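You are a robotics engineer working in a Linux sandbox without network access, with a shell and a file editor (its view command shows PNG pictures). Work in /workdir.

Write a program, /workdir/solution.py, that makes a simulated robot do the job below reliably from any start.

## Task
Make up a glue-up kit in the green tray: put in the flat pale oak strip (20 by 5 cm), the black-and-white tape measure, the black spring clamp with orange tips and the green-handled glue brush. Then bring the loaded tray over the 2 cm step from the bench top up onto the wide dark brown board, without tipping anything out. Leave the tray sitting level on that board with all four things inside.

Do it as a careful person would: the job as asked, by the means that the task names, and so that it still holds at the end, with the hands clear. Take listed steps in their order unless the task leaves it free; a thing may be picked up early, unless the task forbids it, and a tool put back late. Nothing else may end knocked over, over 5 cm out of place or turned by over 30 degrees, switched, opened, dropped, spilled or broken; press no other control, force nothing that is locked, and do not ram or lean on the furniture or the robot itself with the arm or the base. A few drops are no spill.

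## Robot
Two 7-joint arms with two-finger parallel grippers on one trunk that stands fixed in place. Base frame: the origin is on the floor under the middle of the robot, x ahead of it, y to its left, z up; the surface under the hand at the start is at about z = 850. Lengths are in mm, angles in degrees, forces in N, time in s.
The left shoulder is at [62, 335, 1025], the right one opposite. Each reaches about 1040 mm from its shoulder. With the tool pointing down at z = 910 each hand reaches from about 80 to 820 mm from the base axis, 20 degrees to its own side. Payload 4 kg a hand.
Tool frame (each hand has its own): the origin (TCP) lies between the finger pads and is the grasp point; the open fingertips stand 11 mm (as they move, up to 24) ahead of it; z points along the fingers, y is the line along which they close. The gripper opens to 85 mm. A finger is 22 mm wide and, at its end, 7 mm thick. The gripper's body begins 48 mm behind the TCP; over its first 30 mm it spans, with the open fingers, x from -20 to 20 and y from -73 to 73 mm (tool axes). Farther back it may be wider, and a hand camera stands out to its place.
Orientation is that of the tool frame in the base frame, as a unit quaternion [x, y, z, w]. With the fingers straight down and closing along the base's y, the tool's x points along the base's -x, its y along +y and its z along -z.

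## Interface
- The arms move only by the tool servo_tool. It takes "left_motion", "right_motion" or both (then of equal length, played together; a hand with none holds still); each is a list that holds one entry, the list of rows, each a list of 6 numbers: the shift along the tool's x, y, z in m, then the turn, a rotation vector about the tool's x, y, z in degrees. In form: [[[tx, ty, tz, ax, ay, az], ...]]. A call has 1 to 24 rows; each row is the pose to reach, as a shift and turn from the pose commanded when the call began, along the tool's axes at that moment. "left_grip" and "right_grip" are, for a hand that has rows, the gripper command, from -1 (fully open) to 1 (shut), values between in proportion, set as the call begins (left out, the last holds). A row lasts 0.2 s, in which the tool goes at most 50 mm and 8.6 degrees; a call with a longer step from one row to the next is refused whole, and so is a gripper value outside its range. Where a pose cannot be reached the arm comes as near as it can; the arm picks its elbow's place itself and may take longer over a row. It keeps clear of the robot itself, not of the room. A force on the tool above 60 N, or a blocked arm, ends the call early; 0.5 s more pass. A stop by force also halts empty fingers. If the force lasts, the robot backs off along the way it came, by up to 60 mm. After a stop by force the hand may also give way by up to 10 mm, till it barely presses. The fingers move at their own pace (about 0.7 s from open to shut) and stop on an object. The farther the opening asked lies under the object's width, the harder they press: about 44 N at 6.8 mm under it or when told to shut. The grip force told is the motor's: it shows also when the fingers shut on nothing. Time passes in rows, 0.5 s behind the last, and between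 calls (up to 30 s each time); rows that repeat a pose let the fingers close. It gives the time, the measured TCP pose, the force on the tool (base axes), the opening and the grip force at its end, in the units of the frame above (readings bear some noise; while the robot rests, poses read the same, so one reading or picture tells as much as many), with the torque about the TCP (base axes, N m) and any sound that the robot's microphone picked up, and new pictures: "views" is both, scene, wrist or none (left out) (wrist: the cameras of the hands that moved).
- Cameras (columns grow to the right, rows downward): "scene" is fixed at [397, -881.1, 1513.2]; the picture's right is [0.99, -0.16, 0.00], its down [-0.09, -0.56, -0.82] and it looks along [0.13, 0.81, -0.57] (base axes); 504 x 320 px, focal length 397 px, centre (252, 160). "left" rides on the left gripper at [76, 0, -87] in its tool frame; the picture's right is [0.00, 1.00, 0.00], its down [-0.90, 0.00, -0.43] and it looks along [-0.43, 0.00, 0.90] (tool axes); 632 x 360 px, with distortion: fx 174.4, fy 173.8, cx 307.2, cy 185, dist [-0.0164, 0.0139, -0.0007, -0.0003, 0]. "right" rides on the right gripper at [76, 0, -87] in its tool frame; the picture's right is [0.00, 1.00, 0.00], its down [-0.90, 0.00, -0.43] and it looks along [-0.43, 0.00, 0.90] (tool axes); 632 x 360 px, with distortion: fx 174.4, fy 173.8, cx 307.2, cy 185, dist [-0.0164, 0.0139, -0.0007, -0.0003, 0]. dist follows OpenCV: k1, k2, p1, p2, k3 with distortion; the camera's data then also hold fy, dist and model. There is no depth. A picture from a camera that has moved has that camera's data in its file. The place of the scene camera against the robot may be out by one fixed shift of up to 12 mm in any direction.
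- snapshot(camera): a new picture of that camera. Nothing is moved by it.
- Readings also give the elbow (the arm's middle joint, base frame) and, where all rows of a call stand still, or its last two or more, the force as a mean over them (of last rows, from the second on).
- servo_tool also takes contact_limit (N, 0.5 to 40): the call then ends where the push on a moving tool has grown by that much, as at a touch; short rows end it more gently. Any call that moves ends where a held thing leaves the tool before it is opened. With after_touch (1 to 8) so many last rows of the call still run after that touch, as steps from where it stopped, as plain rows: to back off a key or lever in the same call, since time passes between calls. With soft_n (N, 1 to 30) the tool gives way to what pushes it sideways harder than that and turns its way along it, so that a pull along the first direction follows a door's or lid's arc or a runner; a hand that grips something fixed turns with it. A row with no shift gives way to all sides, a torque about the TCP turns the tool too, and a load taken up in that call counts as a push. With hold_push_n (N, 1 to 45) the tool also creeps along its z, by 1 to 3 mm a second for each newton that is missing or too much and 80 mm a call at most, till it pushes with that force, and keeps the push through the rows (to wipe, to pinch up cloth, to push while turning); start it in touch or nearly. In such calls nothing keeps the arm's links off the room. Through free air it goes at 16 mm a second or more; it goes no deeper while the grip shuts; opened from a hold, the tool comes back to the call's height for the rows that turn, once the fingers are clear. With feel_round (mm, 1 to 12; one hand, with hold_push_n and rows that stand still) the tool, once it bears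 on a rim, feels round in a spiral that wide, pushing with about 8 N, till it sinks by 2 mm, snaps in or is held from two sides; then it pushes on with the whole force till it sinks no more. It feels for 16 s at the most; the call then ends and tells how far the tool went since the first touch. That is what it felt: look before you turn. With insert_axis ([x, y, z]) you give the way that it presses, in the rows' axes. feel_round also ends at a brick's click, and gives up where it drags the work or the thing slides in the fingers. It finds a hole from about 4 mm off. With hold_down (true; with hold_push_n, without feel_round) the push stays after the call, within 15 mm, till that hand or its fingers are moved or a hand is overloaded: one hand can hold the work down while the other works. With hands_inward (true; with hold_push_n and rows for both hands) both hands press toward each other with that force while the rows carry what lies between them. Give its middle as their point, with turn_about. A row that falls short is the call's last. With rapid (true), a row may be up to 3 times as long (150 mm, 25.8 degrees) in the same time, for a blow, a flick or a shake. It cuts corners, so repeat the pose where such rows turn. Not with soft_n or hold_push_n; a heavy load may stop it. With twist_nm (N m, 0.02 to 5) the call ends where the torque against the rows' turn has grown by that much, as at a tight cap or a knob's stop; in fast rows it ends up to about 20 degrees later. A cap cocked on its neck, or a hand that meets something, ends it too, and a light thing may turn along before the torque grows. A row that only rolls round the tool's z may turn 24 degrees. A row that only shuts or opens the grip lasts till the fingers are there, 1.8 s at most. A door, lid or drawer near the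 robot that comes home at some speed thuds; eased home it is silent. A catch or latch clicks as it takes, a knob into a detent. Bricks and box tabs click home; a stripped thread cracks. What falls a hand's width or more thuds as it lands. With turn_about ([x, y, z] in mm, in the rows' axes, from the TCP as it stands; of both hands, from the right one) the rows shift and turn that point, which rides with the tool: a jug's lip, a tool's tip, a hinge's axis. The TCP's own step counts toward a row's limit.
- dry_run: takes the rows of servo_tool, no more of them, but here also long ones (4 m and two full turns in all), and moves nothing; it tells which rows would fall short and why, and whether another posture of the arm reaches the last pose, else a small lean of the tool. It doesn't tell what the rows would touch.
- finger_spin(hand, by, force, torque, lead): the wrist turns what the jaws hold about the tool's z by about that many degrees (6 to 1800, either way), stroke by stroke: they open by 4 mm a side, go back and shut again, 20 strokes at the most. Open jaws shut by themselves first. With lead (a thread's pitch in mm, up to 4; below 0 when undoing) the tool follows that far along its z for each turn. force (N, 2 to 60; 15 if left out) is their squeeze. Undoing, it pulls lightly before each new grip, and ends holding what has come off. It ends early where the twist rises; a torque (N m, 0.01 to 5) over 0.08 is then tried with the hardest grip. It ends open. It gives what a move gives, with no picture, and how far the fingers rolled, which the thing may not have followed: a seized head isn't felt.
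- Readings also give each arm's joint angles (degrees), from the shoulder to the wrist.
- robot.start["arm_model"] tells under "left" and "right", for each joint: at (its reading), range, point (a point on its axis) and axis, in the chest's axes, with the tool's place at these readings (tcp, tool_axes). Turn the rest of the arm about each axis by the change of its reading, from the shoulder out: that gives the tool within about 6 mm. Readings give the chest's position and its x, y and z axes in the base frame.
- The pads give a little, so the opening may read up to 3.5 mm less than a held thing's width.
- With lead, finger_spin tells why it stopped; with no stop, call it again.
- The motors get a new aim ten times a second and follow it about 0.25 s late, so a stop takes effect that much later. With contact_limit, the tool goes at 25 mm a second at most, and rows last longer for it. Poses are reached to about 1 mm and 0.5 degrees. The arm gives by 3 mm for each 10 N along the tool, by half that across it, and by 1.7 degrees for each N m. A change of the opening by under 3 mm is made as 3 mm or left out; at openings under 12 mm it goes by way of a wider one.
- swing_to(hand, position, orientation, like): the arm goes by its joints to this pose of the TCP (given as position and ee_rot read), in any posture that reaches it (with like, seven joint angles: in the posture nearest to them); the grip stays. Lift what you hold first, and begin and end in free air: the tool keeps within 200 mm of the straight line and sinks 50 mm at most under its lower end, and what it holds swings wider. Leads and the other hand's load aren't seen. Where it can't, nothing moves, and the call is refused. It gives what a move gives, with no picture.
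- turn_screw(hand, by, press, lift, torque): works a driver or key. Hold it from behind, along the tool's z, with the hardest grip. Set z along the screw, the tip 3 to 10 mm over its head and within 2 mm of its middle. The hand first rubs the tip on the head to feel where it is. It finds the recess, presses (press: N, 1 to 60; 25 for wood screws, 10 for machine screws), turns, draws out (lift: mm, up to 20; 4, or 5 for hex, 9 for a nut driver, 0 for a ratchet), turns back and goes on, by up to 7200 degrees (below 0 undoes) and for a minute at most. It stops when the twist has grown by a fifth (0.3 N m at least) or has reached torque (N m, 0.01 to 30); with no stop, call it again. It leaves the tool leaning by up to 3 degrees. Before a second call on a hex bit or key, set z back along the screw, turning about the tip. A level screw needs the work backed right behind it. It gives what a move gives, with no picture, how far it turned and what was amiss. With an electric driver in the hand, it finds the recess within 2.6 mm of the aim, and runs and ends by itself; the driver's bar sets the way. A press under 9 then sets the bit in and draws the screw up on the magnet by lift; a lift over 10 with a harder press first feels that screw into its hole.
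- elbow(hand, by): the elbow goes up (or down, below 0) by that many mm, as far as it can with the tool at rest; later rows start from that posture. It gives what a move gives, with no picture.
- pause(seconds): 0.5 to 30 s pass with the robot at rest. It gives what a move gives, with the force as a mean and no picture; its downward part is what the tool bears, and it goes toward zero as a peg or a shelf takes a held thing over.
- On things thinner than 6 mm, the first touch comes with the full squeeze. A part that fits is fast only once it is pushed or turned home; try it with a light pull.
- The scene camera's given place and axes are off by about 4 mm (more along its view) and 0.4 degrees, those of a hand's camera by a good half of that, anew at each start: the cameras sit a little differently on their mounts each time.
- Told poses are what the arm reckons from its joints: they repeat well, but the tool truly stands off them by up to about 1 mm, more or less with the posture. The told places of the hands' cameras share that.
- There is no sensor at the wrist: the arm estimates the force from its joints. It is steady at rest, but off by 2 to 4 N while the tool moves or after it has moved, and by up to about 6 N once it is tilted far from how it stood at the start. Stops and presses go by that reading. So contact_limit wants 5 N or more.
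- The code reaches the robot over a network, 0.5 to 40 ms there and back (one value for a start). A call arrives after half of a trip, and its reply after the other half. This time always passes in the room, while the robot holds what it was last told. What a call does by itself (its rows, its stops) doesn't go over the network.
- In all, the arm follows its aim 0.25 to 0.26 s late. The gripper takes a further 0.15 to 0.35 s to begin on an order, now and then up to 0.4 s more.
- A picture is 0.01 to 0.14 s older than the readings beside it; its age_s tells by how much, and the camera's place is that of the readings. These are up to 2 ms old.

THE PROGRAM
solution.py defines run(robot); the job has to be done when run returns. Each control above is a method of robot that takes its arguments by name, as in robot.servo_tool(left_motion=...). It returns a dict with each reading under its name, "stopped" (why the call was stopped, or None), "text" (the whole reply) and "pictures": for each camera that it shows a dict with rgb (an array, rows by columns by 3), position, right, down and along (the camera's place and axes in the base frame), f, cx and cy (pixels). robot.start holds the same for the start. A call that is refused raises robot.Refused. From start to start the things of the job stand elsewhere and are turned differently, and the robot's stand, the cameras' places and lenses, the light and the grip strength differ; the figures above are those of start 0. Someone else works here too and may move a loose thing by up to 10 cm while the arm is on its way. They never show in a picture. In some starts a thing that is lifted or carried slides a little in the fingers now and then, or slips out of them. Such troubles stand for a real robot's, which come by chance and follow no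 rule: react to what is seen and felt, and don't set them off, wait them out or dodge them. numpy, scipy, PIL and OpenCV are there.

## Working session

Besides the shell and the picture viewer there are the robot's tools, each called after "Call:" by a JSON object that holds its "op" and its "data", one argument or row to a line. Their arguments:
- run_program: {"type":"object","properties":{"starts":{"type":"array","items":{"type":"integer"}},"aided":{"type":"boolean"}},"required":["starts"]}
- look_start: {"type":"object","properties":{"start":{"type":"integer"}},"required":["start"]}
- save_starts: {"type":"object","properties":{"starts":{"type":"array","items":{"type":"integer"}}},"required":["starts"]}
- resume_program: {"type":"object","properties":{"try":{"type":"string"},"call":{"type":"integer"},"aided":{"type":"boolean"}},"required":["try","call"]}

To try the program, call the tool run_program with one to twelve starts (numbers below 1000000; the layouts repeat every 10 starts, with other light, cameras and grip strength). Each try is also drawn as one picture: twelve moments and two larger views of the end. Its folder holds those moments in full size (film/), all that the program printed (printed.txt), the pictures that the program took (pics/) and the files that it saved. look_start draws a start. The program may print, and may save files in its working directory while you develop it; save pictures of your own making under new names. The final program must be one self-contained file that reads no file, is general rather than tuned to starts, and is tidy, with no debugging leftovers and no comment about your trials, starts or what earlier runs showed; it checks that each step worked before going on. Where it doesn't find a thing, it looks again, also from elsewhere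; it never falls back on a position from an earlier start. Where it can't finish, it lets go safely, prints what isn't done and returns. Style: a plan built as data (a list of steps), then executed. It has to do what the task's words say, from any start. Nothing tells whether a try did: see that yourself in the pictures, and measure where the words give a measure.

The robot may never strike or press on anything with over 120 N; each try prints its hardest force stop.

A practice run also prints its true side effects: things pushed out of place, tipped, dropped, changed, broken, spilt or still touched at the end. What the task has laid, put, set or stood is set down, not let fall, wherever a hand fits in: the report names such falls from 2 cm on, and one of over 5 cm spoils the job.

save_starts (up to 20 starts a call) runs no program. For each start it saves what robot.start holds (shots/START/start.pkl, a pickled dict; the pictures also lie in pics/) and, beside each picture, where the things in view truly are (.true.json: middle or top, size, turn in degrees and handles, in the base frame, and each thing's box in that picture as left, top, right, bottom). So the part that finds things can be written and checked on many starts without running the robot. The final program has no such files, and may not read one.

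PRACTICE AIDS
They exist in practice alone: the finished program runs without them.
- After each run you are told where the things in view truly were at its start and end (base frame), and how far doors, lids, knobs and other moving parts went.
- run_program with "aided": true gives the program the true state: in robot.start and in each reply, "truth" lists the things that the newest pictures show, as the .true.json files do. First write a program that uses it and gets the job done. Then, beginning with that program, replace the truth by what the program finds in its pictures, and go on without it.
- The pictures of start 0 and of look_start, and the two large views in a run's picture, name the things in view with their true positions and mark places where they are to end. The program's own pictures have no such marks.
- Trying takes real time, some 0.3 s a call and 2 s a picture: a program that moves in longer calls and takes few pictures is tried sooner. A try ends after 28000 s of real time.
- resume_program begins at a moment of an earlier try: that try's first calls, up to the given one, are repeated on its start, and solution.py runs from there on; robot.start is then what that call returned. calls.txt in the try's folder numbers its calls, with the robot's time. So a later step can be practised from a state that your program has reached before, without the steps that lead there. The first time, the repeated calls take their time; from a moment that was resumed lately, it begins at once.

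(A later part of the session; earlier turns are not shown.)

View /workdir/v/m.png

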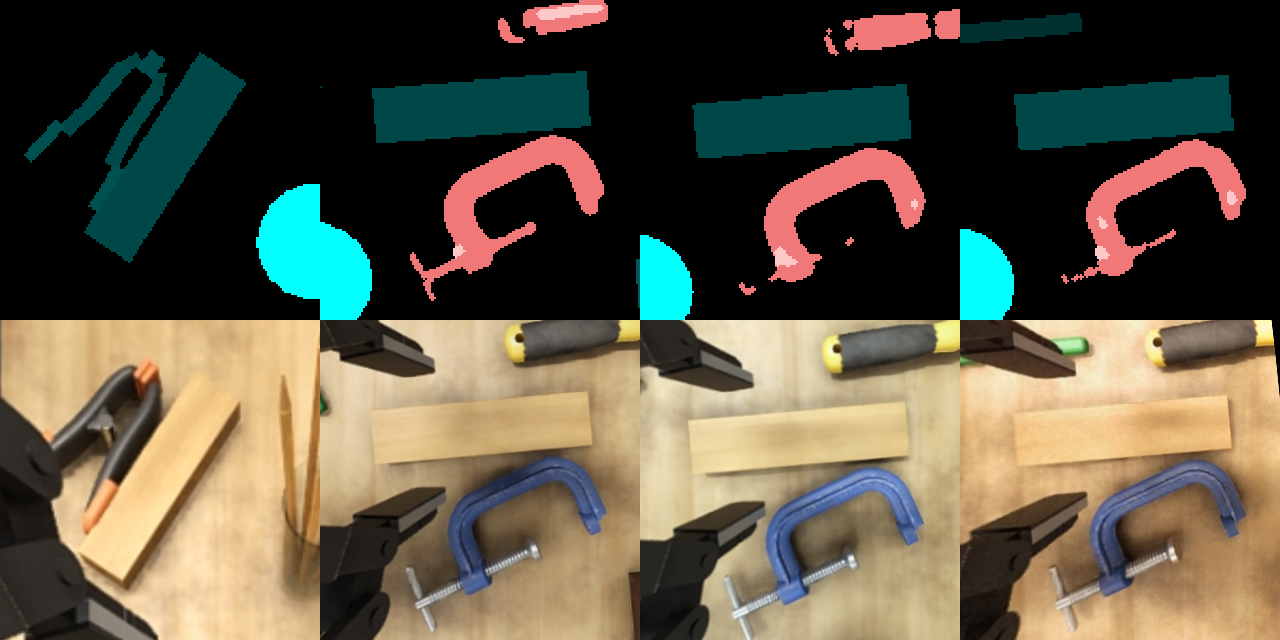

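```bash
cd /workdir; wc -l dev/*.py; cat dev/p0_head.py dev/p1_geom.py dev/p2_view.py
```

```text
    64 dev/base.py
    25 dev/e1.py
    50 dev/e10.py
    32 dev/e11.py
    72 dev/e12.py
    28 dev/e13.py
    16 dev/e14.py
    13 dev/e15.py
    24 dev/e2.py
    45 dev/e3.py
    44 dev/e4.py
    20 dev/e5.py
    27 dev/e6.py
    24 dev/e7.py
    18 dev/e8.py
    26 dev/e9.py
    31 dev/p0_head.py
   176 dev/p1_geom.py
   163 dev/p2_view.py
   315 dev/p3_find.py
   266 dev/p4_plan.py
   625 dev/p5_job.py
    86 dev/p9_dev.py
  2190 total
"""Packs a glue-up kit into the green tray and sets the tray on the dark brown board.

The things are found by fitting their shapes to the pictures. Grips, places and routes are chosen by their cost
on a height map of the bench. The job itself is PLAN, at the end of this file: a list of steps, each with a test
of whether it is done. Lengths are in mm, angles in degrees and forces in N.
"""
import collections
import contextlib
import copy
import dataclasses
import functools
import itertools
import math

import cv2
import numpy as np
from scipy.spatial.transform import Rotation

HANDS = ("left", "right")
UPPER_ARM, FOREARM, WRIST_TO_TCP = 420.8, 314.4, 309.5

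BENCH = 850.0                           # the height of the bench top
WORK_AREA = (100, 1250, -650, 800)      # where the bench is looked for: x from, x to, y from, y to
FREE_AIR = 1100.0                       # at this height a hand is clear of all that stands on the bench
LOOK_BACK = 90.0                        # this far before a grip the hand stops for a look
RELEASE = 8.0                           # the jaws open by this much to let go

TRAY_INSIDE = np.array([117.0, 77.0])   # half its inner length and width
TRAY_FLOOR, TRAY_RIM = 3.5, 50.0        # heights over its underside


# ---------------------------------------------------------------- geometry
# A pose is [x, y, z, heading, tilt, roll]. A hand's heading is the bearing of the tool's -x (away from its
# camera), its tilt leans the fingers toward that bearing and its roll leans them along the closing line.
# A thing's pose, its place, is that of the middle of its underside.

def spin(axis, degrees):
    """Rotation matrices about the base's x (0), y (1) or z (2)."""
    a = np.radians(degrees)
    i, j = (axis + 1) % 3, (axis + 2) % 3
    m = np.zeros(np.shape(a) + (3, 3))
    m[..., axis, axis] = 1
    m[..., i, i] = m[..., j, j] = np.cos(a)
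    m[..., j, i] = np.sin(a)
    m[..., i, j] = -np.sin(a)
    return m


def axes_of(pose):
    pose = np.asarray(pose, float)
    return spin(2, pose[..., 3]) @ spin(1, -pose[..., 4]) @ spin(0, pose[..., 5])


def tool_axes(pose):
    return axes_of(pose) * [-1, 1, -1]


def pose_from(position, axes):
    angles = (np.arctan2(axes[..., 1, 0], axes[..., 0, 0]), np.arcsin(np.clip(axes[..., 2, 0], -1, 1)),
              np.arctan2(axes[..., 2, 1], axes[..., 2, 2]))
    return np.concatenate([position, np.degrees(np.stack(angles, -1))], -1)


def hand_pose(readings, hand):
    axes = Rotation.from_quat(readings[hand + "_ee_rot"]).as_matrix() * [-1, 1, -1]
    return pose_from(readings[hand + "_position"], axes)


def flat(x, y, z, heading=0):
    return np.array([x, y, z, heading, 0, 0], float)


def from_thing(place, points):
    """Points in a thing's own frame in the base frame, for one place or many."""
    return points @ np.swapaxes(axes_of(place), -1, -2) + place[..., None, :3]


def from_tool(pose, points):
    return from_thing(pose, points * [-1, 1, -1])


def compose(place, local):
    """Poses that are given in a thing's frame, in the base frame."""
    axes = axes_of(place)
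    return pose_from(place[..., :3] + (axes @ local[..., :3, None])[..., 0], axes @ axes_of(local))


def relative(place, pose):
    """A pose that is given in the base frame, in a thing's frame."""
    axes = axes_of(place)
    return pose_from((pose[:3] - place[:3]) @ axes, axes.T @ axes_of(pose))


def wrap(degrees, period=360):
    return (degrees + period / 2) % period - period / 2


def apart(a, b):
    """How far places or poses lie apart, a degree counting as a millimetre."""
    return np.hypot(np.linalg.norm((a - b)[..., :3], axis=-1), np.linalg.norm(wrap((a - b)[..., 3:]), axis=-1))


def raised(pose, by):
    out = np.array(pose, float)
    out[..., 2] += by
    return out


def backed(pose, by):
    """The pose drawn back along the fingers."""
    out = np.array(pose, float)
    out[..., :3] -= by * tool_axes(out)[..., 2]
    return out


def subdivide(way, step, turn):
    """The poses along a way, without its first, at most step mm and turn degrees apart."""
    out = []
    for a, b in zip(way[:-1], way[1:]):
        count = int(max(np.linalg.norm((b - a)[:3]) / step, np.abs(b - a)[3:].sum() / turn)) + 1
        out.extend(np.linspace(a, b, count + 1)[1:])
    return np.array(out)


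def combinations(*axes):
    return np.array(list(itertools.product(*axes)), float)


def flat_places(xs, ys, z, headings):
    return combinations(xs, ys, [z], headings, [0], [0])


def box(x, y, z, pitch=None):
    """The corners of a box, or with pitch (one, or one for each axis) a lattice of points on its faces."""
    if pitch is None:
        return combinations(x, y, z)
    spans = np.array([x, y, z], float)
    points = combinations(*map(np.linspace, *spans.T, np.int32(np.ptp(spans, axis=1) / pitch) + 2))
    return points[((points == points.min(0)) | (points == points.max(0))).any(1)]


def fingertip(opening):
    """How far the fingertips stand ahead of the TCP."""
    return math.sqrt(57.15 ** 2 - (opening / 2 - 5.5) ** 2) - 32.7


def hand_boxes(opening):
    """The hand's bulk as boxes in the tool frame: first the fingers, then the body."""
    tip, half = fingertip(opening), opening / 2
    elbow = 61 + 12 * opening / 85
    finger = [((-11, 11), (half, half + 7), (tip - 7, tip)),
              ((-11, 11), (half, half + 12), (tip - 39, tip - 7)),
              ((-14, 14), (half, half + 29), (tip - 58, tip - 40)),
              ((-17, 17), (half + 10, (half + 29 + elbow) / 2), (tip - 75, tip - 56)),
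              ((-20, 20), (30, elbow), (-88, tip - 70))]
    fingers = [(x, (side * y[0], side * y[1]), z) for x, y, z in finger for side in (1, -1)]
    body = [((-20, 20), (-40, 40), (-100, -48)), ((-38, 38), (-38, 38), (-310, -100)),
            ((-55, -35), (-20, 20), (-120, -83)), ((38, 100), (-24, 24), (-122, -83)),
            ((35, 80), (-47, 47), (-172, -135))]
    return fingers, body


@functools.lru_cache(None)
def hand_points(opening, fine=True):
    """Points on the hand; the fine ones lie so close that a thin wall cannot pass between them."""
    fingers, body = hand_boxes(opening)
    return np.vstack([box(*b, (12, 3, 12) if fine else 13) for b in fingers[:6]]
                     + [box(*b, 30) for b in fingers[6:] + body])


def arm_lines(shoulder, pose):
    """The line from the shoulder to the wrist at these poses, and the forearm's direction with the elbow up."""
    line = backed(pose, WRIST_TO_TCP)[..., :3] - shoulder
    span = np.linalg.norm(line, axis=-1, keepdims=True)
    ahead = line / span
    above = [0, 0, 1] - ahead[..., 2:] * ahead
    above /= np.linalg.norm(above, axis=-1, keepdims=True) + 1e-9
    cos = np.clip((span ** 2 + FOREARM ** 2 - UPPER_ARM ** 2) / (2 * span * FOREARM), -1, 1)
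    return line, cos * ahead - np.sqrt(1 - cos ** 2) * above


def posture(shoulder, pose):
    """The joint angles with which the arm, elbow up, reaches this pose; the two arms mirror each other."""
    line, forearm = arm_lines(shoulder, pose)
    bearing, side = math.degrees(math.atan2(line[1], line[0])), math.copysign(1, shoulder[1])
    links = [line - FOREARM * forearm, forearm] @ spin(2, bearing)
    upper, lower = np.degrees(np.arctan2(links[:, 0], links[:, 2])).tolist()
    wrist = (spin(2, bearing) @ spin(1, lower)).T @ tool_axes(pose)
    turn, bend, twist = Rotation.from_matrix(wrist).as_euler("ZYZ", degrees=True).tolist()
    return [-side * bearing, upper, 0, wrap(lower - upper), side * turn, bend, side * wrap(twist + 180)]


def reach_margin(shoulder, pose):
    """How far (mm or degrees) the arm, elbow up, stays from its limits at these poses."""
    pose = np.asarray(pose, float)
    line, forearm = arm_lines(shoulder, pose)
    span, forearm = np.linalg.norm(line, axis=-1), (forearm[..., None, :] @ tool_axes(pose))[..., 0, :]
    bend = np.degrees(np.arccos(np.clip(forearm[..., 2], -1, 1)))
    twist = np.degrees(np.abs(np.arctan2(forearm[..., 1], forearm[..., 0])))
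    plan = line[..., :2]
    out = np.linalg.norm(plan, axis=-1)
    past_trunk = shoulder[:2] + np.clip(-plan @ shoulder[:2] / out ** 2, 0, 1)[..., None] * plan
    off_trunk, off_shoulder = (np.linalg.norm(v, axis=-1) for v in (past_trunk, (pose[..., :3] - shoulder)[..., :2]))
    return np.min([UPPER_ARM + FOREARM - 5 - span, span - 270, out - 120, off_trunk - 180, off_shoulder - 160,
                   114 - bend, bend - 12, 166 - twist], axis=0)


# ---------------------------------------------------------------- pictures

def ramp(value, none, full):
    return np.clip((value - none) / (full - none), 0, 1)


def sample(image, pixels):
    """The image's values at these pixels (any leading shape), 0 outside it."""
    out = cv2.remap(image, pixels.reshape(-1, pixels.shape[-2], 2).astype(np.float32), None, cv2.INTER_LINEAR)
    return out.reshape(pixels.shape[:-1] + image.shape[2:])


def ground(area, cell, z):
    """A lattice of points over area (x from, x to, y from, y to), rows by y and columns by x."""
    x, y = np.meshgrid(np.arange(area[0], area[1], cell), np.arange(area[2], area[3], cell))
    return np.stack([x, y, np.full(x.shape, z)], -1).astype(np.float32)


class View:
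    """One picture, with the robot masked out and its colours told against the bench's own.
    One that is washed out by too much light is masked out whole."""

    def __init__(self, picture, robot_bulk):
        self.lens = picture
        self.eye = np.asarray(picture["position"], np.float32)
        self.axes = np.array([picture["right"], picture["down"], picture["along"]], np.float32).T
        self.on_hand = "dist" in picture
        rgb = picture["rgb"].astype(np.float32)
        self.clear = self._unhidden(robot_bulk)
        wood, not_washed_out = self._bench_colour(rgb)
        self.tone = np.log((cv2.GaussianBlur(rgb, (0, 0), 0.6) + 4) / (wood + 4))
        self.usable = bool(not_washed_out > 0.45)
        self.on_bench = self.clear = self.clear * self.usable
        self.maps = {}

    def confine(self, area):
        """Leaves out what lies beyond the bench, for all but the vivid colours."""
        points = ground(np.add(area, [14, -10, 14, -10]), 4, BENCH).reshape(-1, 3)
        pixels = self.pixels(points[(points - self.eye) @ self.axes[:, 2] > 15])
        inside = cv2.fillConvexPoly(np.zeros_like(self.clear), cv2.convexHull(pixels.astype(np.int32)), 1)
        self.on_bench = self.clear * inside
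        return self

    def without(self, cover):
        """The same view, less what a convex cloud of points covers."""
        view, free = copy.copy(self), self._unhidden([cover])
        view.clear, view.on_bench = self.clear * free, self.on_bench * free
        return view

    def mask(self, kind):
        return self.clear if kind in ("green", "orange", "pencil") else self.on_bench

    def pixels(self, points):
        local = (np.asarray(points, np.float32) - self.eye) @ self.axes
        depth = np.maximum(local[..., 2], 1e-3)
        x, y = np.clip(local[..., 0] / depth, -3, 3), np.clip(local[..., 1] / depth, -3, 3)
        if self.on_hand:
            k1, k2, p1, p2, k3 = (float(k) for k in self.lens["dist"])
            r2 = np.minimum(x * x + y * y, 6)
            scale = 1 + r2 * (k1 + r2 * (k2 + r2 * k3))
            x, y = (x * scale + 2 * p1 * x * y + p2 * (r2 + 2 * x * x),
                    y * scale + 2 * p2 * x * y + p1 * (r2 + 2 * y * y))
        return np.stack([self.lens["cx"] + self.lens["f"] * x,
                         self.lens["cy"] + self.lens.get("fy", self.lens["f"]) * y], -1)

    def weight(self, kind, points):
        """How much this view counts at these points: 0 where hidden, more where it sees finely."""
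        ray = np.asarray(points, np.float32) - self.eye
        far = np.linalg.norm(ray, axis=-1)
        fine = self.lens["f"] / far * np.abs(ray[..., 2]) / far
        return sample(self.mask(kind), self.pixels(points)) * fine * (1 if self.on_hand else 0.7)

    def _unhidden(self, bulk):
        hidden = np.zeros(self.lens["rgb"].shape[:2], np.uint8)
        for points in bulk:
            own_housing = np.linalg.norm(points - self.eye, axis=1).min() < 20
            points = points[(points - self.eye) @ self.axes[:, 2] > 15]
            if len(points) > 2 and not own_housing:
                cv2.fillConvexPoly(hidden, cv2.convexHull(self.pixels(points).astype(np.int32)), 1)
        hidden = cv2.dilate(hidden, np.ones((9, 9), np.uint8))
        hidden[[0, 1, -2, -1]] = hidden[:, [0, 1, -2, -1]] = 1
        return (1 - hidden).astype(np.float32)

    def _bench_colour(self, rgb):
        """The usual colour of the light wood in the picture, and the share of it that is not washed out."""
        pixels = self.pixels(ground(WORK_AREA, 8, BENCH))
        seen = sample(rgb, pixels)[sample(self.clear, pixels) > 0.9]
        red, green, blue = seen.T
        wood = seen[(red > 0.85 * green) & (green > 0.75 * red) & ((green > 1.12 * blue) | (green > 250))]
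        if len(wood) < 20:
            return np.full(3, 200, np.float32), 0
        wood = wood[wood[:, 1] > 0.6 * np.percentile(wood[:, 1], 90)]
        return np.median(wood, axis=0), np.mean(wood[:, 1] < 251)

    def colour(self, kind, blur=0):
        """How much each pixel looks like that kind of surface, from 0 to 1."""
        if (kind, blur) not in self.maps:
            if blur:
                self.maps[kind, blur] = cv2.GaussianBlur(self.colour(kind), (0, 0), blur)
            else:
                red, light, blue = np.moveaxis(self.tone, -1, 0)
                self.maps[kind, blur] = COLOURS[kind](light, red - light, blue - light)
        return self.maps[kind, blur]


# Each rule takes a pixel's lightness, redness and blueness as logarithms against the bench's colour.
COLOURS = {
    "any": lambda l, r, b: np.stack([l, r, 1.5 * b], -1),
    "green": lambda l, r, b: ramp(-r - np.maximum(b, 0), 0.12, 0.45),
    "brown": lambda l, r, b: np.min([ramp(l, -0.22, -0.4), ramp(r + b, 0.07, 0.16), ramp(b, -0.08, 0),
                                     ramp(r, -0.02, 0.05), ramp(r, 0.4, 0.3)], axis=0),
    "orange": lambda l, r, b: ramp(r + 0.3 * np.minimum(b + 0.15, 0) + 0.25 * np.minimum(l + 0.3, 0), 0.11, 0.24),
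    "grey": lambda l, r, b: np.min([np.maximum(ramp(b - r, 0.13, 0.3), ramp(l, -1.0, -1.5) * ramp(r, 0.22, 0.1)),
                                    ramp(b, 0.62, 0.48), ramp(r, -0.45, -0.3),
                                    np.maximum(ramp(l, 0.05, -0.1), ramp(b, 0.19, 0.25))], axis=0),
    "black": lambda l, r, b: ramp(l, -0.7, -1.2) * ramp(r, 0.12, 0) * ramp(r, -0.5, -0.35),
    "white": lambda l, r, b: ramp(l, -0.45, -0.2) * ramp(b, 0.13, 0.22) * ramp(r, -0.35, -0.25),
    "pencil": lambda l, r, b: np.min([ramp(r, 0.03, 0.11), ramp(b, -0.1, -0.23), ramp(l, 0.15, -0.05)], axis=0),
    "oak": lambda l, r, b: np.min([ramp(b, 0.0, -0.08), ramp(b, -0.5, -0.35), ramp(r, -0.25, -0.15),
                                   ramp(r, 0.25, 0.17)], axis=0),
    "bench": lambda l, r, b: np.min([ramp(l, -0.6, -0.4), ramp(abs(r), 0.16, 0.1), ramp(b - r, 0.22, 0.14),
                                     ramp(b, -0.3, -0.2)], axis=0),
    "wood": lambda l, r, b: np.min([ramp(b - r, 0.25, 0.15), ramp(b + 0.8 * r, -0.38, -0.25), ramp(r, -0.25, -0.15),
                                    ramp(l, -1.5, -1.1)], axis=0),
    "clutter": lambda l, r, b: 1 - np.max([COLOURS[kind](l, r, b) for kind in ("wood", "green", "brown")]
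                                          + [ramp(l, 0.04, 0.12)], axis=0),
}


def robot_bulk(readings, shoulders):
    """Both arms as a list of convex point clouds."""
    bulk = []
    for hand in HANDS:
        pose = hand_pose(readings, hand)
        fingers, body = hand_boxes(min(readings[hand + "_finger_gap"], 85))
        bulk += [from_tool(pose, box(*b, 20)) for b in fingers + body]
        joints = [shoulders[hand] - [0, 0, 280], shoulders[hand], np.array(readings[hand + "_elbow"]),
                  backed(pose, WRIST_TO_TCP)[:3]]
        link = box(*[(-42, 42)] * 3)
        bulk += [np.vstack([a + link, b + link]) for a, b in zip(joints[:-1], joints[1:])]
    return bulk


def mount_error(view, pose, opening):
    """How far a hand camera sits from its told place (tool frame), found by fitting the edges of the finger pads."""
    tip, face, back = fingertip(opening), opening / 2 + 1, opening / 2 + 7.4
    pad = np.array([(11, back, tip - 37), (11, face, tip - 37), (-11, face, tip - 37),
                    (-11, face, tip), (11, face, tip), (11, back, tip)])
    lines = pad[[(0, 1), (1, 2), (2, 3), (3, 4), (4, 5), (5, 0), (1, 4)], :]
    lines = np.vstack([lines, lines * [1, -1, 1]])
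    points = np.linspace(lines[:, 0], lines[:, 1], 9, axis=1)[:, 1:-1].reshape(-1, 3)
    along = np.repeat(np.diff(view.pixels(from_tool(pose, lines)), axis=1)[:, 0], 7, axis=0)
    lengths = np.linalg.norm(along, axis=1)
    normals = along[:, ::-1] * [1, -1] / lengths[:, None]
    error = np.zeros(3)
    for step, blur in ((3, 1.8), (1, 1.0), (0.3, 0.7)):
        trials = error + step * combinations(*[range(-3, 4)] * 3)
        pixels, image = view.pixels(from_tool(pose, points - trials[:, None])), view.colour("any", blur)
        contrast = np.abs(sample(image, pixels + blur * normals) - sample(image, pixels - blur * normals))[..., 0]
        error = trials[np.argmax(contrast / (contrast + 0.6) @ lengths)]
    return error
```

```bash
cd /workdir; cat dev/p3_find.py
```

```text
# ---------------------------------------------------------------- the things

@dataclasses.dataclass
class Hold:
    """A way to take hold: the jaws close across a line through `middle`, the fingertips at its height."""
    middle: tuple
    width: float
    play: float = 0     # how far along the line the grip may lie
    bearing: float = 0
    cost: float = 0
    roll: float = 0     # the thing is carried turned about the line by this much, to make up for its sag
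    slim: bool = False  # the jaws may close level however the thing leans, since it turns to suit them


@dataclasses.dataclass(eq=False)
class Shape:
    """A thing as it lies: how it looks, the room it takes up and the ways to take hold of it."""
    parts: list             # (colour, corners of a convex part in the thing's frame)
    least: float            # the share of its outline that the pictures must bear out
    solids: list = None     # its convex pieces, where these differ from the parts
    holds: tuple = ()
    period: float = 180     # it looks the same after this turn
    marks: tuple = ()       # (colour, its usual share of the thing's area at the least)
    by_edges: bool = False  # fitted by any edges rather than by those of its colour
    cell: float = 3         # the pitch of the search for it
    turns: tuple = (0,)     # turns to try where its plan tells little

    def __post_init__(self):
        self.solids = self.solids or [corners for _, corners in self.parts]
        self.corners = np.vstack(self.solids)
        self.radius = np.hypot(*self.corners[:, :2].T).max()
        self.height = self.corners[:, 2].max()
        self.sole = np.vstack([plan_points(solid) for solid in self.solids])


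def plan_points(corners):
    """Points that cover a convex piece's plan, at z = 0."""
    ring = cv2.convexHull(np.float32(corners[:, :2]))[:, 0]
    ring = np.pad(np.vstack([ring, ring[:1]]), ((0, 0), (0, 2)))
    edge, coarse = (subdivide(ring, pitch, 1)[:, :3] for pitch in (8, 24))
    return np.vstack([edge, *(edge.mean(0) + share * (coarse - edge.mean(0)) for share in (0.25, 0.6))])


def bar(a, b, half, z):
    """A level bar from a to b."""
    a, b = np.array(a, float), np.array(b, float)
    side = half * np.array([a[1] - b[1], b[0] - a[0]]) / np.linalg.norm(b - a)
    return np.array([[*(end + s * side), h] for end in (a, b) for s in (1, -1) for h in z])


def tray_shape():
    (u, v), floor = TRAY_INSIDE + 1.5, box((-119, 119), (-79, 79), (0, TRAY_FLOOR))
    ring = [(u, v), (-u, v), (-u, -v), (u, -v)]
    walls = [bar(a, b, 1.5, (0, TRAY_RIM)) for a, b in zip(ring, ring[1:] + ring[:1])]
    holds = [Hold((0, side * v, z), 3, 42, cost=cost, roll=-4.5 * side)
             for side in (1, -1) for z, cost in ((14, 0), (20, 12), (25, 60))]
    return Shape([("green", box((-119.5, 119.5), (-79.5, 79.5), (0, TRAY_RIM)))], 0.33, [floor] + walls, holds,
                 marks=(("green", 0.55),), cell=6)


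def cup_shape():
    pencils = [("pencil", np.vstack([box((r - 3, r + 3), (-3, 3), (z,)) for r, z in ends]) @ spin(2, bearing))
               for bearing in range(0, 360, 60) for ends in (((24, 60), (31, 95)), ((31, 95), (39, 130)))]
    return Shape(pencils, 0.12, [np.float32([53, 0, 158]) @ spin(2, np.arange(0, 360, 20))], period=60)


def clamp_shape():
    arm = [("orange", bar((-76, 38.5), (-32, 34.5), 5, (3, 20))),
           ("grey", bar((-34, 27), (-5, 21.5), 6, (5, 18))),
           ("grey", bar((-5, 21.5), (46, 19), 6.5, (5, 18))),
           ("grey", bar((46, 19), (62, 12), 5, (6, 17)))]
    jaws = ("orange", box((54, 75), (-7.5, 7.5), (4, 19)))
    parts = arm + [(colour, corners * [1, -1, 1]) for colour, corners in arm] + [jaws]
    holds = [Hold((19, 0, 6), 57, 6), Hold((63, 0, 6), 17, cost=70, slim=True)]
    holds += [Hold((-50, 33 * side, 6), 15, 6, bearing=-13 * side, cost=80, slim=True) for side in (1, -1)]
    return Shape(parts, 0.17, holds=holds, period=360)


def tape_shapes():
    """The tape measure standing, and lying on its side."""
    profile = [(-33, 0), (33, 0)] + [(33.5 * math.cos(a), 33.5 + 33.5 * math.sin(a)) for a in np.linspace(0, np.pi, 9)]
    marks = (("black", 0.15), ("white", 0.05))
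    return [Shape([("grey", np.array([(u, v, z) for u, z in profile for v in (-16, 16)]))], 0.26,
                  holds=[Hold((0, 0, 24), 32), Hold((0, 0, 24), 67, bearing=90, cost=25)], marks=marks,
                  turns=range(0, 180, 30)),
            Shape([("grey", np.array([(u, v - 33.5, z) for u, v in profile for z in (1, 32)]))], 0.26,
                  holds=[Hold((0, 0, 8), 67, bearing=bearing) for bearing in (0, 90)], period=360, marks=marks,
                  turns=range(0, 360, 40))]


def brush_shape():
    parts = [("green", box((-30, 97), (-7, 7), (2, 11))), ("grey", box((-60, -31), (-7, 7), (2, 11)))]
    holds = [Hold((-5, 0, 2.5), 16, 42, slim=True)]
    return Shape(parts, 0.26, [box((-96, 97), (-8, 8), (0, 12))], holds, period=360)


def plank_shape(colour, size, least, **more):
    u, v, z = size[0] / 2, size[1] / 2, size[2]
    faces = [(colour, box((-u, u), (-v, v), heights)) for heights in ((0, z), (z,))]
    return Shape(faces, least, [faces[0][1]], marks=((colour, 0.35),), by_edges=True, **more)


# Each thing has one shape for each way it can lie.
SHAPES = {
    "board": [plank_shape("brown", (420, 140, 22), 0.35, cell=6)],
    "tray": [tray_shape()],
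    "cup": [cup_shape()],
    "strip": [plank_shape("oak", (200, 50, 18), 0.33, holds=[Hold((0, 0, 3), 50, 30)])],
    "tape": tape_shapes(),
    "clamp": [clamp_shape()],
    "brush": [brush_shape()],
}


# ---------------------------------------------------------------- finding things

SLIDES = flat_places(range(-2, 3), range(-2, 3), 0, range(-2, 3))
LEANS = combinations(*[(-1, 0, 1)] * 6)


@dataclasses.dataclass(eq=False)
class Sighting:
    shape: Shape
    place: np.ndarray
    quality: float = 0      # the share of its outline that the pictures bear out
    seen: float = 0         # how many whole outlines were in view

    def cover(self):
        """The room that it takes up, even if it hangs a little lower."""
        return from_thing(self.place, np.vstack([self.shape.corners, raised(self.shape.corners, -12)]))


def fused(views, colour, points, process=None):
    """The views' weighted verdict on this colour at a lattice of points."""
    total = weights = 0
    for view in views:
        weight, image = view.weight(colour, points), sample(view.colour(colour), view.pixels(points))
        if process:
            weight, image = weight[..., None], process(image)
        total, weights = total + weight * image, weights + weight
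    return total / (weights + 0.01)


def edges(image):
    """An image's edges as two layers, the cosine and sine of twice their bearing; faint ones count less."""
    dy, dx = np.gradient(np.atleast_3d(cv2.GaussianBlur(np.float32(image), (0, 0), 0.6)), axis=(0, 1))
    xx, yy, xy = (dx * dx).sum(-1), (dy * dy).sum(-1), (dx * dy).sum(-1)
    return np.stack([xx - yy, 2 * xy], -1) / (xx + yy + 0.04 ** 2)[..., None]


def footprint(corners, origin, cell, size):
    mask = np.zeros(size, np.uint8)
    hull = cv2.convexHull(np.round((corners[:, :2] - origin) / cell * 16).astype(np.int32))
    return cv2.fillConvexPoly(mask, hull, 1, shift=4)


def disc(cells):
    return cv2.getStructuringElement(cv2.MORPH_ELLIPSE, (2 * cells + 1, 2 * cells + 1))


def bench_area(views):
    """The bench top's extent: x from, x to, y from, y to."""
    points = ground(WORK_AREA, 5, BENCH)
    top = cv2.morphologyEx(np.uint8(fused(views, "bench", points) > 0.5), cv2.MORPH_OPEN, disc(5))
    _, labels, stats, _ = cv2.connectedComponentsWithStats(top)
    top = labels == 1 + stats[1:, cv2.CC_STAT_AREA].argmax()
    x, y = (line[share > 0.08 * share.max()]
            for line, share in ((points[0, :, 0], top.sum(0)), (points[:, 0, 1], top.sum(1))))
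    return np.array([x[0], x[-1], y[0], y[-1]], float)


def likely_places(shape, views, area, z, count):
    """Slides the shape's plan over the bench, at every turn, and gives the best matches."""
    cell, half = shape.cell, int(shape.radius / shape.cell) + 6
    if min(area[1] - area[0], area[3] - area[2]) < 10:
        return []
    wide = np.add(area, np.array([-1, 1, -1, 1]) * half * cell)
    layers = {}
    for colour, corners in shape.parts:
        layers.setdefault((colour, corners[:, 2].mean().round()), []).append(corners)
    maps = {key: fused(views, key[0], ground(wide, cell, z + key[1])) for key in layers}
    marks = [fused(views, colour, ground(wide, cell, z + shape.height / 2)) / share for colour, share in shape.marks]
    if shape.by_edges:
        lines = fused(views, "any", ground(wide, cell, z + shape.height), edges)
    yaws = np.arange(0, shape.period, 4 if shape.by_edges else 6 if shape.radius > 60 else 15)
    scores = []
    for yaw in yaws:
        score = 0
        for key, parts in layers.items():
            inside = np.max([footprint(c @ spin(2, -yaw), -half * cell, cell, (2 * half + 1,) * 2) for c in parts], 0)
            ring = cv2.dilate(inside, disc(4)) - cv2.dilate(inside, disc(1))
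            kernel = np.float32(inside / inside.sum() - 0.8 * ring / ring.sum())
            score = score + cv2.matchTemplate(maps[key], kernel, cv2.TM_CCORR) / len(layers)
        if shape.by_edges:
            kernel = edges(inside / 8)
            score = score + 2 * cv2.matchTemplate(lines, kernel / np.linalg.norm(kernel, axis=-1).sum(), cv2.TM_CCORR)
        for mark in marks:
            score = score * np.minimum(cv2.matchTemplate(mark, np.float32(inside / inside.sum()), cv2.TM_CCORR), 1)
        scores.append(score)
    best, turn = np.max(scores, 0), np.argmax(scores, 0)
    places = []
    for _ in range(count):
        row, column = np.unravel_index(best.argmax(), best.shape)
        places.append(flat(area[0] + column * cell, area[2] + row * cell, z, yaws[turn[row, column]]))
        cv2.circle(best, (int(column), int(row)), 8, -9, -1)
    return places


def outline(view, corners, place):
    """Points of a part's outline in this view (thing's frame), their outward normals and weights."""
    pixels = view.pixels(from_thing(place, corners))
    ring = cv2.convexHull(pixels, returnPoints=False)[:, 0]
    points, normals, lengths = [], [], []
    for a, b in zip(ring, np.roll(ring, -1)):
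        edge, length = pixels[b] - pixels[a], np.linalg.norm(corners[b] - corners[a])
        count = int(min(length / 8, 14)) + 1
        normal = np.array([edge[1], -edge[0]]) / (np.linalg.norm(edge) + 1e-6)
        points.extend(np.linspace(corners[a], corners[b], 2 * count + 1)[1::2])
        normals.extend([normal * np.sign(normal @ (pixels[a] - pixels.mean(0)))] * count)
        lengths.extend([min(length / count, 8)] * count)
    return np.array(points), np.array(normals), np.array(lengths)


def agreement(shape, views, place, trials, blur):
    """For each trial place, the share of the outline that the views bear out; and how much is in view."""
    total, weights, seen = collections.Counter(), collections.Counter(), 0
    for view in views:
        shown, whole = 0, 1e-6
        for colour, corners in shape.parts:
            points, normals, lengths = outline(view, corners, place)
            weight = lengths * view.weight(colour, from_thing(place, points))
            whole, shown = whole + lengths.sum(), shown + lengths[weight > 0].sum()
            if not weight.any():
                continue
            pixels, across = view.pixels(from_thing(trials, points)), 1.5 * blur * normals
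            image = view.colour("any" if shape.by_edges else colour, blur)
            step = sample(image, pixels - across) - sample(image, pixels + across)
            if shape.by_edges:
                along = across[:, ::-1] * [1, -1]
                drift = np.linalg.norm(sample(image, pixels - along) - sample(image, pixels + along), axis=-1)
                step = np.linalg.norm(step, axis=-1)
                step = (step - drift) / (step + drift + 0.08)
            total[colour] = total[colour] + step @ weight
            weights[colour] += weight.sum()
        seen += shown / whole
    shares = sum((total[colour] / math.sqrt(weights[colour]) for colour in total), np.zeros(len(trials)))
    return shares / (sum(map(math.sqrt, weights.values())) + 1e-6), seen


def fit(shape, views, place, stages=(4, 4, 1.3, 0.5), steps=SLIDES):
    """Moves the shape from a rough place, in ever finer steps, till its outline suits the views."""
    scale = np.append([1, 1, 1], 57 / np.array([shape.radius, shape.radius, max(shape.corners[:, 1].max(), 25)]))
    for step in stages:
        trials = place + steps * step * scale
        share, seen = agreement(shape, views, place, trials, 1.6 if step > 2 else 1.0)
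        best = np.argmax(share - 1e-3 * step * np.abs(steps).sum(1))
        place = trials[best]
    sighting = Sighting(shape, place, share[best], seen)
    for colour, usual in shape.marks:
        sighting.quality *= min(colour_share(sighting, views, colour) / usual, 1)
    return sighting


def colour_share(sighting, views, colour):
    """The share of the thing's area in the pictures that has this colour."""
    total, weights = 0, 1e-6
    corners = from_thing(sighting.place, sighting.shape.corners)
    for view in views:
        inside = footprint(view.pixels(corners), 0, 1, view.clear.shape) * view.mask(colour)
        total, weights = total + (inside * view.colour(colour)).sum(), weights + inside.sum()
    return total / weights


def best_first(sightings):
    return sorted(sightings, key=lambda sighting: -sighting.quality)


def level_sightings(shape, views, area, z):
    """Sightings of a shape that lies level at z, with its middle in this area."""
    found = []
    for place in likely_places(shape, views, area, z, 3):
        turned = best_first(fit(shape, views, place + flat(0, 0, 0, turn), (4,)) for turn in shape.turns)
        found.append(fit(shape, views, turned[0].place))
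    return found


def leaning_sightings(shape, views, area):
    """Sightings of a shape that lies on or against other things in this area."""
    rough = [fit(shape, views, place + [0, 0, 0, 0, *lean], (4,))
             for z in BENCH + np.arange(4, 60, 12) for place in likely_places(shape, views, area, z, 3)
             for lean in ((0, 0), (12, 0), (-12, 0), (0, 25), (0, -25))]
    better = [fit(shape, views, sighting.place, (5, 3, 3), LEANS) for sighting in best_first(rough)[:10]]
    found = [fit(shape, views, sighting.place, (3, 1.5, 1.5, 1.5, 0.7), LEANS) for sighting in best_first(better)[:4]]
    return [sighting for sighting in found if from_thing(sighting.place, shape.corners)[:, 2].min() > BENCH - 6
            and (math.hypot(*sighting.place[4:]) > 7 or sighting.place[2] > BENCH + 12)]


def around(place, radius):
    return np.repeat(place[:2], 2) + np.array([-1, 1, -1, 1]) * radius


def inset(area, points):
    """How far these points or poses lie inside the area's edges."""
    return np.minimum(points[..., :2] - area[::2], area[1::2] - points[..., :2]).min(-1)


def overlap(a, b):
    return np.where([True, False, True, False], np.maximum(a, b), np.minimum(a, b))


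def over(thing, support):
    """Whether a thing's middle lies within the other's plan."""
    return bool((np.abs(relative(support.place, thing.place)[:2]) < support.shape.corners.max(0)[:2]).all())
```

```bash
cd /workdir; cat dev/p4_plan.py
```

```text
# ---------------------------------------------------------------- free space, grips and routes

MAP_CELL = 2.0
MAP_ORIGIN = np.array(WORK_AREA[::2], float)
MAP_SIZE = ground(WORK_AREA, MAP_CELL, BENCH).shape[:2]


def on_map(corners):
    return footprint(corners, MAP_ORIGIN, MAP_CELL, MAP_SIZE)


def clutter_heights(views, things, bench):
    """A height map of the wall and of whatever lies on the bench besides the known things."""
    heights = np.full(MAP_SIZE, BENCH, np.float32)
    known = [on_map(from_thing(thing.place, thing.shape.corners)) for name, thing in things.items() if name != "strip"]
    solid = on_map(box(bench[:2] + [45, 0], bench[2:] + [45, -45], [0])) & ~cv2.dilate(np.max(known, 0), disc(8))
    solid &= fused([view for view in views if view.on_hand], "clutter", ground(WORK_AREA, MAP_CELL, BENCH + 14)) > 0.62
    for top in range(30, 160, 20):
        solid = cv2.morphologyEx(solid, cv2.MORPH_OPEN, disc(1))
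        heights[solid > 0] = BENCH + top
        solid = cv2.dilate(solid, disc(2))
        for view in views:
            pixels = view.pixels(ground(WORK_AREA, MAP_CELL, BENCH + top + 8))
            solid &= (sample(view.colour("clutter", 1.0), pixels) > 0.25) | (sample(view.on_bench, pixels) < 1)
    heights[:, int((bench[1] - MAP_ORIGIN[0]) / MAP_CELL):] = BENCH + 900
    return heights


class Obstacles:
    """Everything on the bench as a height map, with the free room round it at each height."""

    def __init__(self, clutter, things):
        self.heights = clutter.copy()
        for thing in things:
            for solid in thing.shape.solids:
                corners = from_thing(thing.place, solid)
                self.heights = np.maximum(self.heights, on_map(corners) * np.float32(corners[:, 2].max()))
        self.tops = np.unique(self.heights)
        layers = [np.uint8(self.heights >= top) for top in (*self.tops, np.inf)]
        self.room = MAP_CELL * np.array([
            np.minimum(cv2.distanceTransform(1 - solid, cv2.DIST_L2, 5), 99)
            - np.minimum(cv2.distanceTransform(solid, cv2.DIST_L2, 5), 99) for solid in layers], np.float32)

    @staticmethod
    def _cells(points):
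        cells = np.rint((points[..., :2] - MAP_ORIGIN) / MAP_CELL).astype(int)
        return np.clip(cells[..., 1], 0, MAP_SIZE[0] - 1), np.clip(cells[..., 0], 0, MAP_SIZE[1] - 1)

    def height(self, points):
        return self.heights[self._cells(points)]

    def clearance(self, points):
        """The least sideways room of each cloud of points; below 0 where it is inside something."""
        return self.room[(np.searchsorted(self.tops, points[..., 2]), *self._cells(points))].min(-1)

    def tool_clearance(self, poses, points):
        """The same for one cloud in the tool frame at each of these poses, a few at a time to spare memory."""
        parts = np.array_split(poses.reshape(-1, 6), poses.size // 200 + 1)
        return np.concatenate([self.clearance(from_tool(part, points)) for part in parts]).reshape(poses.shape[:-1])


def cramped(room, wanted, least):
    """The cost of having less room than wanted; endless under the least."""
    return np.where(room < least, np.inf, 20 * (np.maximum(wanted - room, 0) / wanted) ** 2)


def hand_room(obstacles, poses, openings):
    room = np.zeros(len(poses))
    for opening in np.unique(openings):
        these = openings == opening
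        room[these] = obstacles.tool_clearance(poses[these], hand_points(opening))
    return room


@dataclasses.dataclass
class Arm:
    shoulder: np.ndarray
    misses: list    # poses at which it has failed

    def cost(self, poses, *on_the_way):
        """The cost of working at these poses, which grows near the arm's limits and near its misses."""
        margin = np.min([reach_margin(self.shoulder, pose) for pose in (poses, *on_the_way)], 0)
        return 0.6 * cramped(margin, 16, 0) + sum(15 * ramp(apart(poses, miss), 40, 0) for miss in self.misses)


def grip_pose(spot, heading, tilt, width):
    """The hand pose that has the pads' ends over spot, their lowest corner at its height."""
    tip, lean = fingertip(width), math.radians(tilt)
    back = (tip - 8) * math.sin(lean)
    rise = tip * math.cos(lean) + 11 * abs(math.sin(lean))
    return compose(flat(*spot, heading), np.array([-back, 0, rise, 0, tilt, 0]))


GRIP = np.dtype([("spot", float, 6), ("pose", float, 6), ("carry", float, 6),
                 ("width", float), ("opening", float), ("slim", bool), ("cost", float)])
DETOUR = 0.05       # the cost of carrying a thing by a millimetre
STOPOVER = 25       # the cost of setting an item down on its way to take a better grip
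TILTS = {0: 0, -15: 3, -25: 6, -35: 10, -45: 16, 15: 4, 25: 9, 35: 16}      # tilt: its cost


@functools.lru_cache(None)
def grips_of(shape):
    """All grips of a shape, with the hand's pose in its frame."""
    grips = []
    for hold in shape.holds:
        for offset in np.linspace(-hold.play, hold.play, 1 + 2 * min(int(hold.play / 6), 4)):
            spot = compose(flat(*hold.middle, hold.bearing), flat(offset, 0, 0))[:3]
            for flip, tilt, spare in itertools.product((0, 180), TILTS, (12, 22)):
                pose = grip_pose(spot, hold.bearing + flip, tilt, hold.width)
                carry = compose(np.array([*spot, 0, 0, hold.roll]), pose - flat(*spot))
                cost = hold.cost + TILTS[tilt] + 0.6 * abs(offset)
                grips.append((flat(*spot), pose, carry, hold.width, min(hold.width + spare, 85), hold.slim, cost))
    return np.array(grips, GRIP)


def taking(place, grip):
    """The hand's pose for taking a thing at this place."""
    unroll = place * [0, 0, 0, 0, 0, 1] * np.expand_dims(grip["slim"], -1)
    return compose(place, compose(grip["spot"] - unroll, grip["pose"] - grip["spot"]))


def hover(place, level, grip):
    """The hand's pose with the thing lifted from this place to the carrying level."""
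    return compose(raised(place, np.maximum(level - place[..., 2], 20)) * [1, 1, 1, 1, 0, 0], grip["carry"])


def grip_costs(place, grips, obstacles):
    """The cost of each grip on a thing at this place, as far as the room for the hand goes."""
    poses = taking(place, grips)
    room = np.minimum(*(hand_room(obstacles, pose, grips["opening"]) for pose in (poses, backed(poses, LOOK_BACK))))
    return grips["cost"] + 1.5 * cramped(room, 10, -3)


def lift_costs(arm, places, grips, level):
    """What it costs the arm to come up to a thing, grip it and lift it."""
    poses = taking(places, grips)
    return arm.cost(poses, backed(poses, LOOK_BACK), hover(places, level, grips))


def pick_costs(arm, place, grips, level, obstacles, others):
    """The whole cost of each grip on a thing at this place; others are the obstacles less the thing itself."""
    jaws = combinations((-11, 0, 11), np.linspace(-0.5, 0.5, 31), [6]) * np.ones((len(grips), 1, 1))
    jaws[..., 1] *= grips["opening"][:, None]
    between_jaws = others.clearance(from_tool(taking(place, grips), jaws))
    return grip_costs(place, grips, obstacles) + lift_costs(arm, place, grips, level) + cramped(between_jaws, 1, 0)


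def best_pair(arm, grips, picks, goals, goal_costs, level, obstacles, bound=np.inf):
    """The cheapest way to set a thing down, as (cost, grip, goal); None where none is under the bound.
    Picks are the costs of the grips."""
    least = (picks[:, None] + goal_costs).ravel()
    order, best = np.argsort(least), None
    for start in range(0, len(order), 1000):
        pairs = order[start:start + 1000]
        pairs = pairs[least[pairs] < bound]
        if not len(pairs):
            break
        grip, goal = grips[pairs // len(goals)], goals[pairs % len(goals)]
        poses = compose(goal, grip["pose"])
        cost = least[pairs] + arm.cost(poses, hover(goal, level, grip))
        open_ = cost < bound
        room = hand_room(obstacles, poses[open_], np.minimum(grip["width"][open_] + RELEASE, 85))
        cost[open_] += 1.5 * cramped(room, 8, 1)
        if cost.min() < bound:
            bound, best = cost.min(), (cost.min(), grip[cost.argmin()], goal[cost.argmin()])
    return best


def onward_costs(arm, places, grips, picks, goals, goal_costs, level, obstacles):
    """For each place, about what the move from there to the best goal would cost this arm."""
    costs = np.full(len(places), np.inf)
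    for k in np.flatnonzero(grips["opening"] - grips["width"] < 15):
        best = best_pair(arm, grips[[k]], picks[[k]], goals, goal_costs, level, obstacles, costs.min() + 40)
        if best:
            cost, grip, goal = best
            costs = np.minimum(costs, cost + lift_costs(arm, places, grip, level) + DETOUR * apart(places, goal))
    return costs


def goals_in_tray(shape, tray, obstacles, aside):
    """Places for a thing in the tray and their costs; aside is the tray's axis along which it should make room."""
    local = flat_places(range(-92, 93, 4), range(-56, 57, 4), 0, range(0, 360, 90))
    corners = from_thing(local, shape.corners)[..., :2]
    fits = (np.abs(corners) < TRAY_INSIDE - 2).all((1, 2))
    places, corners = compose(tray, local[fits]), corners[fits]
    sole = from_thing(places, shape.sole)
    places[:, 2] = obstacles.height(sole).max(1)
    sole[..., 2] = places[:, 2:3] + 1
    borne = np.mean([(obstacles.height(sole + shift) > sole[..., 2] - 3).mean(1)
                     for shift in combinations((-6, 6), (-6, 6), [0])], 0)
    room, depth = obstacles.clearance(sole), tray[2] + TRAY_RIM - places[:, 2]
    costs = (cramped(room, 10, 1) + 0.2 * cramped(room, 20, 1) + 100 * (1 - borne)
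             + 10 * cramped(depth, 20, 6) - 0.4 * depth)
    if aside is not None:
        costs -= 0.6 * np.maximum(corners[..., aside].min(1), -corners[..., aside].max(1))
    return places, costs


def goals_on_board(shape, board, obstacles):
    """Places for the tray on the board, the middle and the board's own direction costing least."""
    turns = np.add.outer((0, 180), range(-24, 25, 8)).flat
    local = flat_places(range(-75, 76, 15), (-10, 0, 10), board.shape.height, turns)
    places = compose(board.place, local)
    room = obstacles.clearance(from_thing(raised(places, 1), shape.sole))
    return places, np.abs(local[:, :2]) @ [0.3, 0.6] + np.abs(wrap(local[:, 3], 180)) + cramped(room, 20, 2)


def goals_on_bench(shape, bench, obstacles):
    """Free places on the bench, clear of its edges, and their costs."""
    edge = shape.radius + 15
    places = flat_places(np.arange(bench[0] + edge, 760, 40), np.arange(bench[2] + edge, bench[3] - edge, 40),
                         BENCH, range(0, 360, 30))
    sole = from_thing(raised(places, 1), shape.sole)
    costs = 1.5 * cramped(obstacles.clearance(sole), 50, 14) + 0.5 * cramped(inset(bench, sole).min(-1), 80, 0)
    return places[costs < np.inf], costs[costs < np.inf]


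def route(shoulder, start, end, bulk, obstacles, sag, bench):
    """A short, low way over the bench that keeps the bulk (tool frame) clear even if it sags; or None."""
    def room(poses):
        return obstacles.tool_clearance(raised(poses, -sag), bulk)

    def costs(ways):
        poses = np.linspace(ways[:, :-1], ways[:, 1:], 10, axis=2).reshape(len(ways), -1, 6)
        high, outside = poses[..., 2] - max(start[2], end[2]), 90 - inset(bench, poses)
        rate = (1 + 3 * cramped(room(poses), 35, -np.inf) + cramped(reach_margin(shoulder, poses), 8, -np.inf)
                + (np.maximum(high, 0) + np.maximum(outside, 0)) / 20)
        return (np.linalg.norm(np.diff(poses, axis=1), axis=-1) * (rate[:, 1:] + rate[:, :-1])).sum(1)

    def passable(way, wanted):
        """Only close to an end of the way may there be less room than wanted, and then as little as there."""
        poses, ends = subdivide(way, 15, 5), way[[0, -1]]
        near_ends = (room(ends) - 3 + 0.2 * apart(poses[:, None], ends)).min(1)
        return (reach_margin(shoulder, poses).min() > min(reach_margin(shoulder, ends).min(), 0) - 2
                and (room(poses) > np.minimum(near_ends, wanted)).all())

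    turn = wrap(end[3] - start[3])
    straight = np.array([np.linspace(start, [*end[:3], start[3] + by, *end[4:]], 5)
                         for by in (turn, turn - math.copysign(360, turn))])
    for way in straight:
        if passable(way, 30):
            return way
    random, found = np.random.default_rng(0), []
    while len(found) < 2 or len(found) < 6 and not any(passable(way, 12) for way in found):
        ways = straight
        for spread, count in [(1, 300)] + [(0.75 ** k, 90) for k in range(1, 10)]:
            trials = ways[np.arange(count) % len(ways)]
            noise = (random.normal(size=(count, 1, 4)) + random.normal(size=(count, 3, 4))) * [90, 70, 30, 35]
            trials[:, 1:-1, :4] += spread * noise
            trials[:, 1:-1, 2] = np.maximum(trials[:, 1:-1, 2], min(start[2], end[2]))
            ways = np.vstack([ways, trials])
            ways = ways[np.argsort(costs(ways))[:10]]
        found.append(ways[0])
    return next((found[k] for k in np.argsort(costs(np.array(found))) if passable(found[k], 6)), None)


def ready_pose(shoulder, pose):
    """A pose above this one, in free air and well within reach."""
    pulls = np.arange(-150, 400, 25.0)
    inward = (shoulder - pose[:3])[:2] / np.linalg.norm((shoulder - pose[:3])[:2])
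    poses = np.tile([*pose[:2], max(pose[2], FREE_AIR), *pose[3:]], (len(pulls), 1))
    poses[:, :2] += pulls[:, None] * inward
    return poses[np.argmax(np.minimum(reach_margin(shoulder, poses), 12) - 0.01 * np.abs(pulls)
                           - 0.1 * np.maximum(poses[:, 0] - 750, 0))]
```

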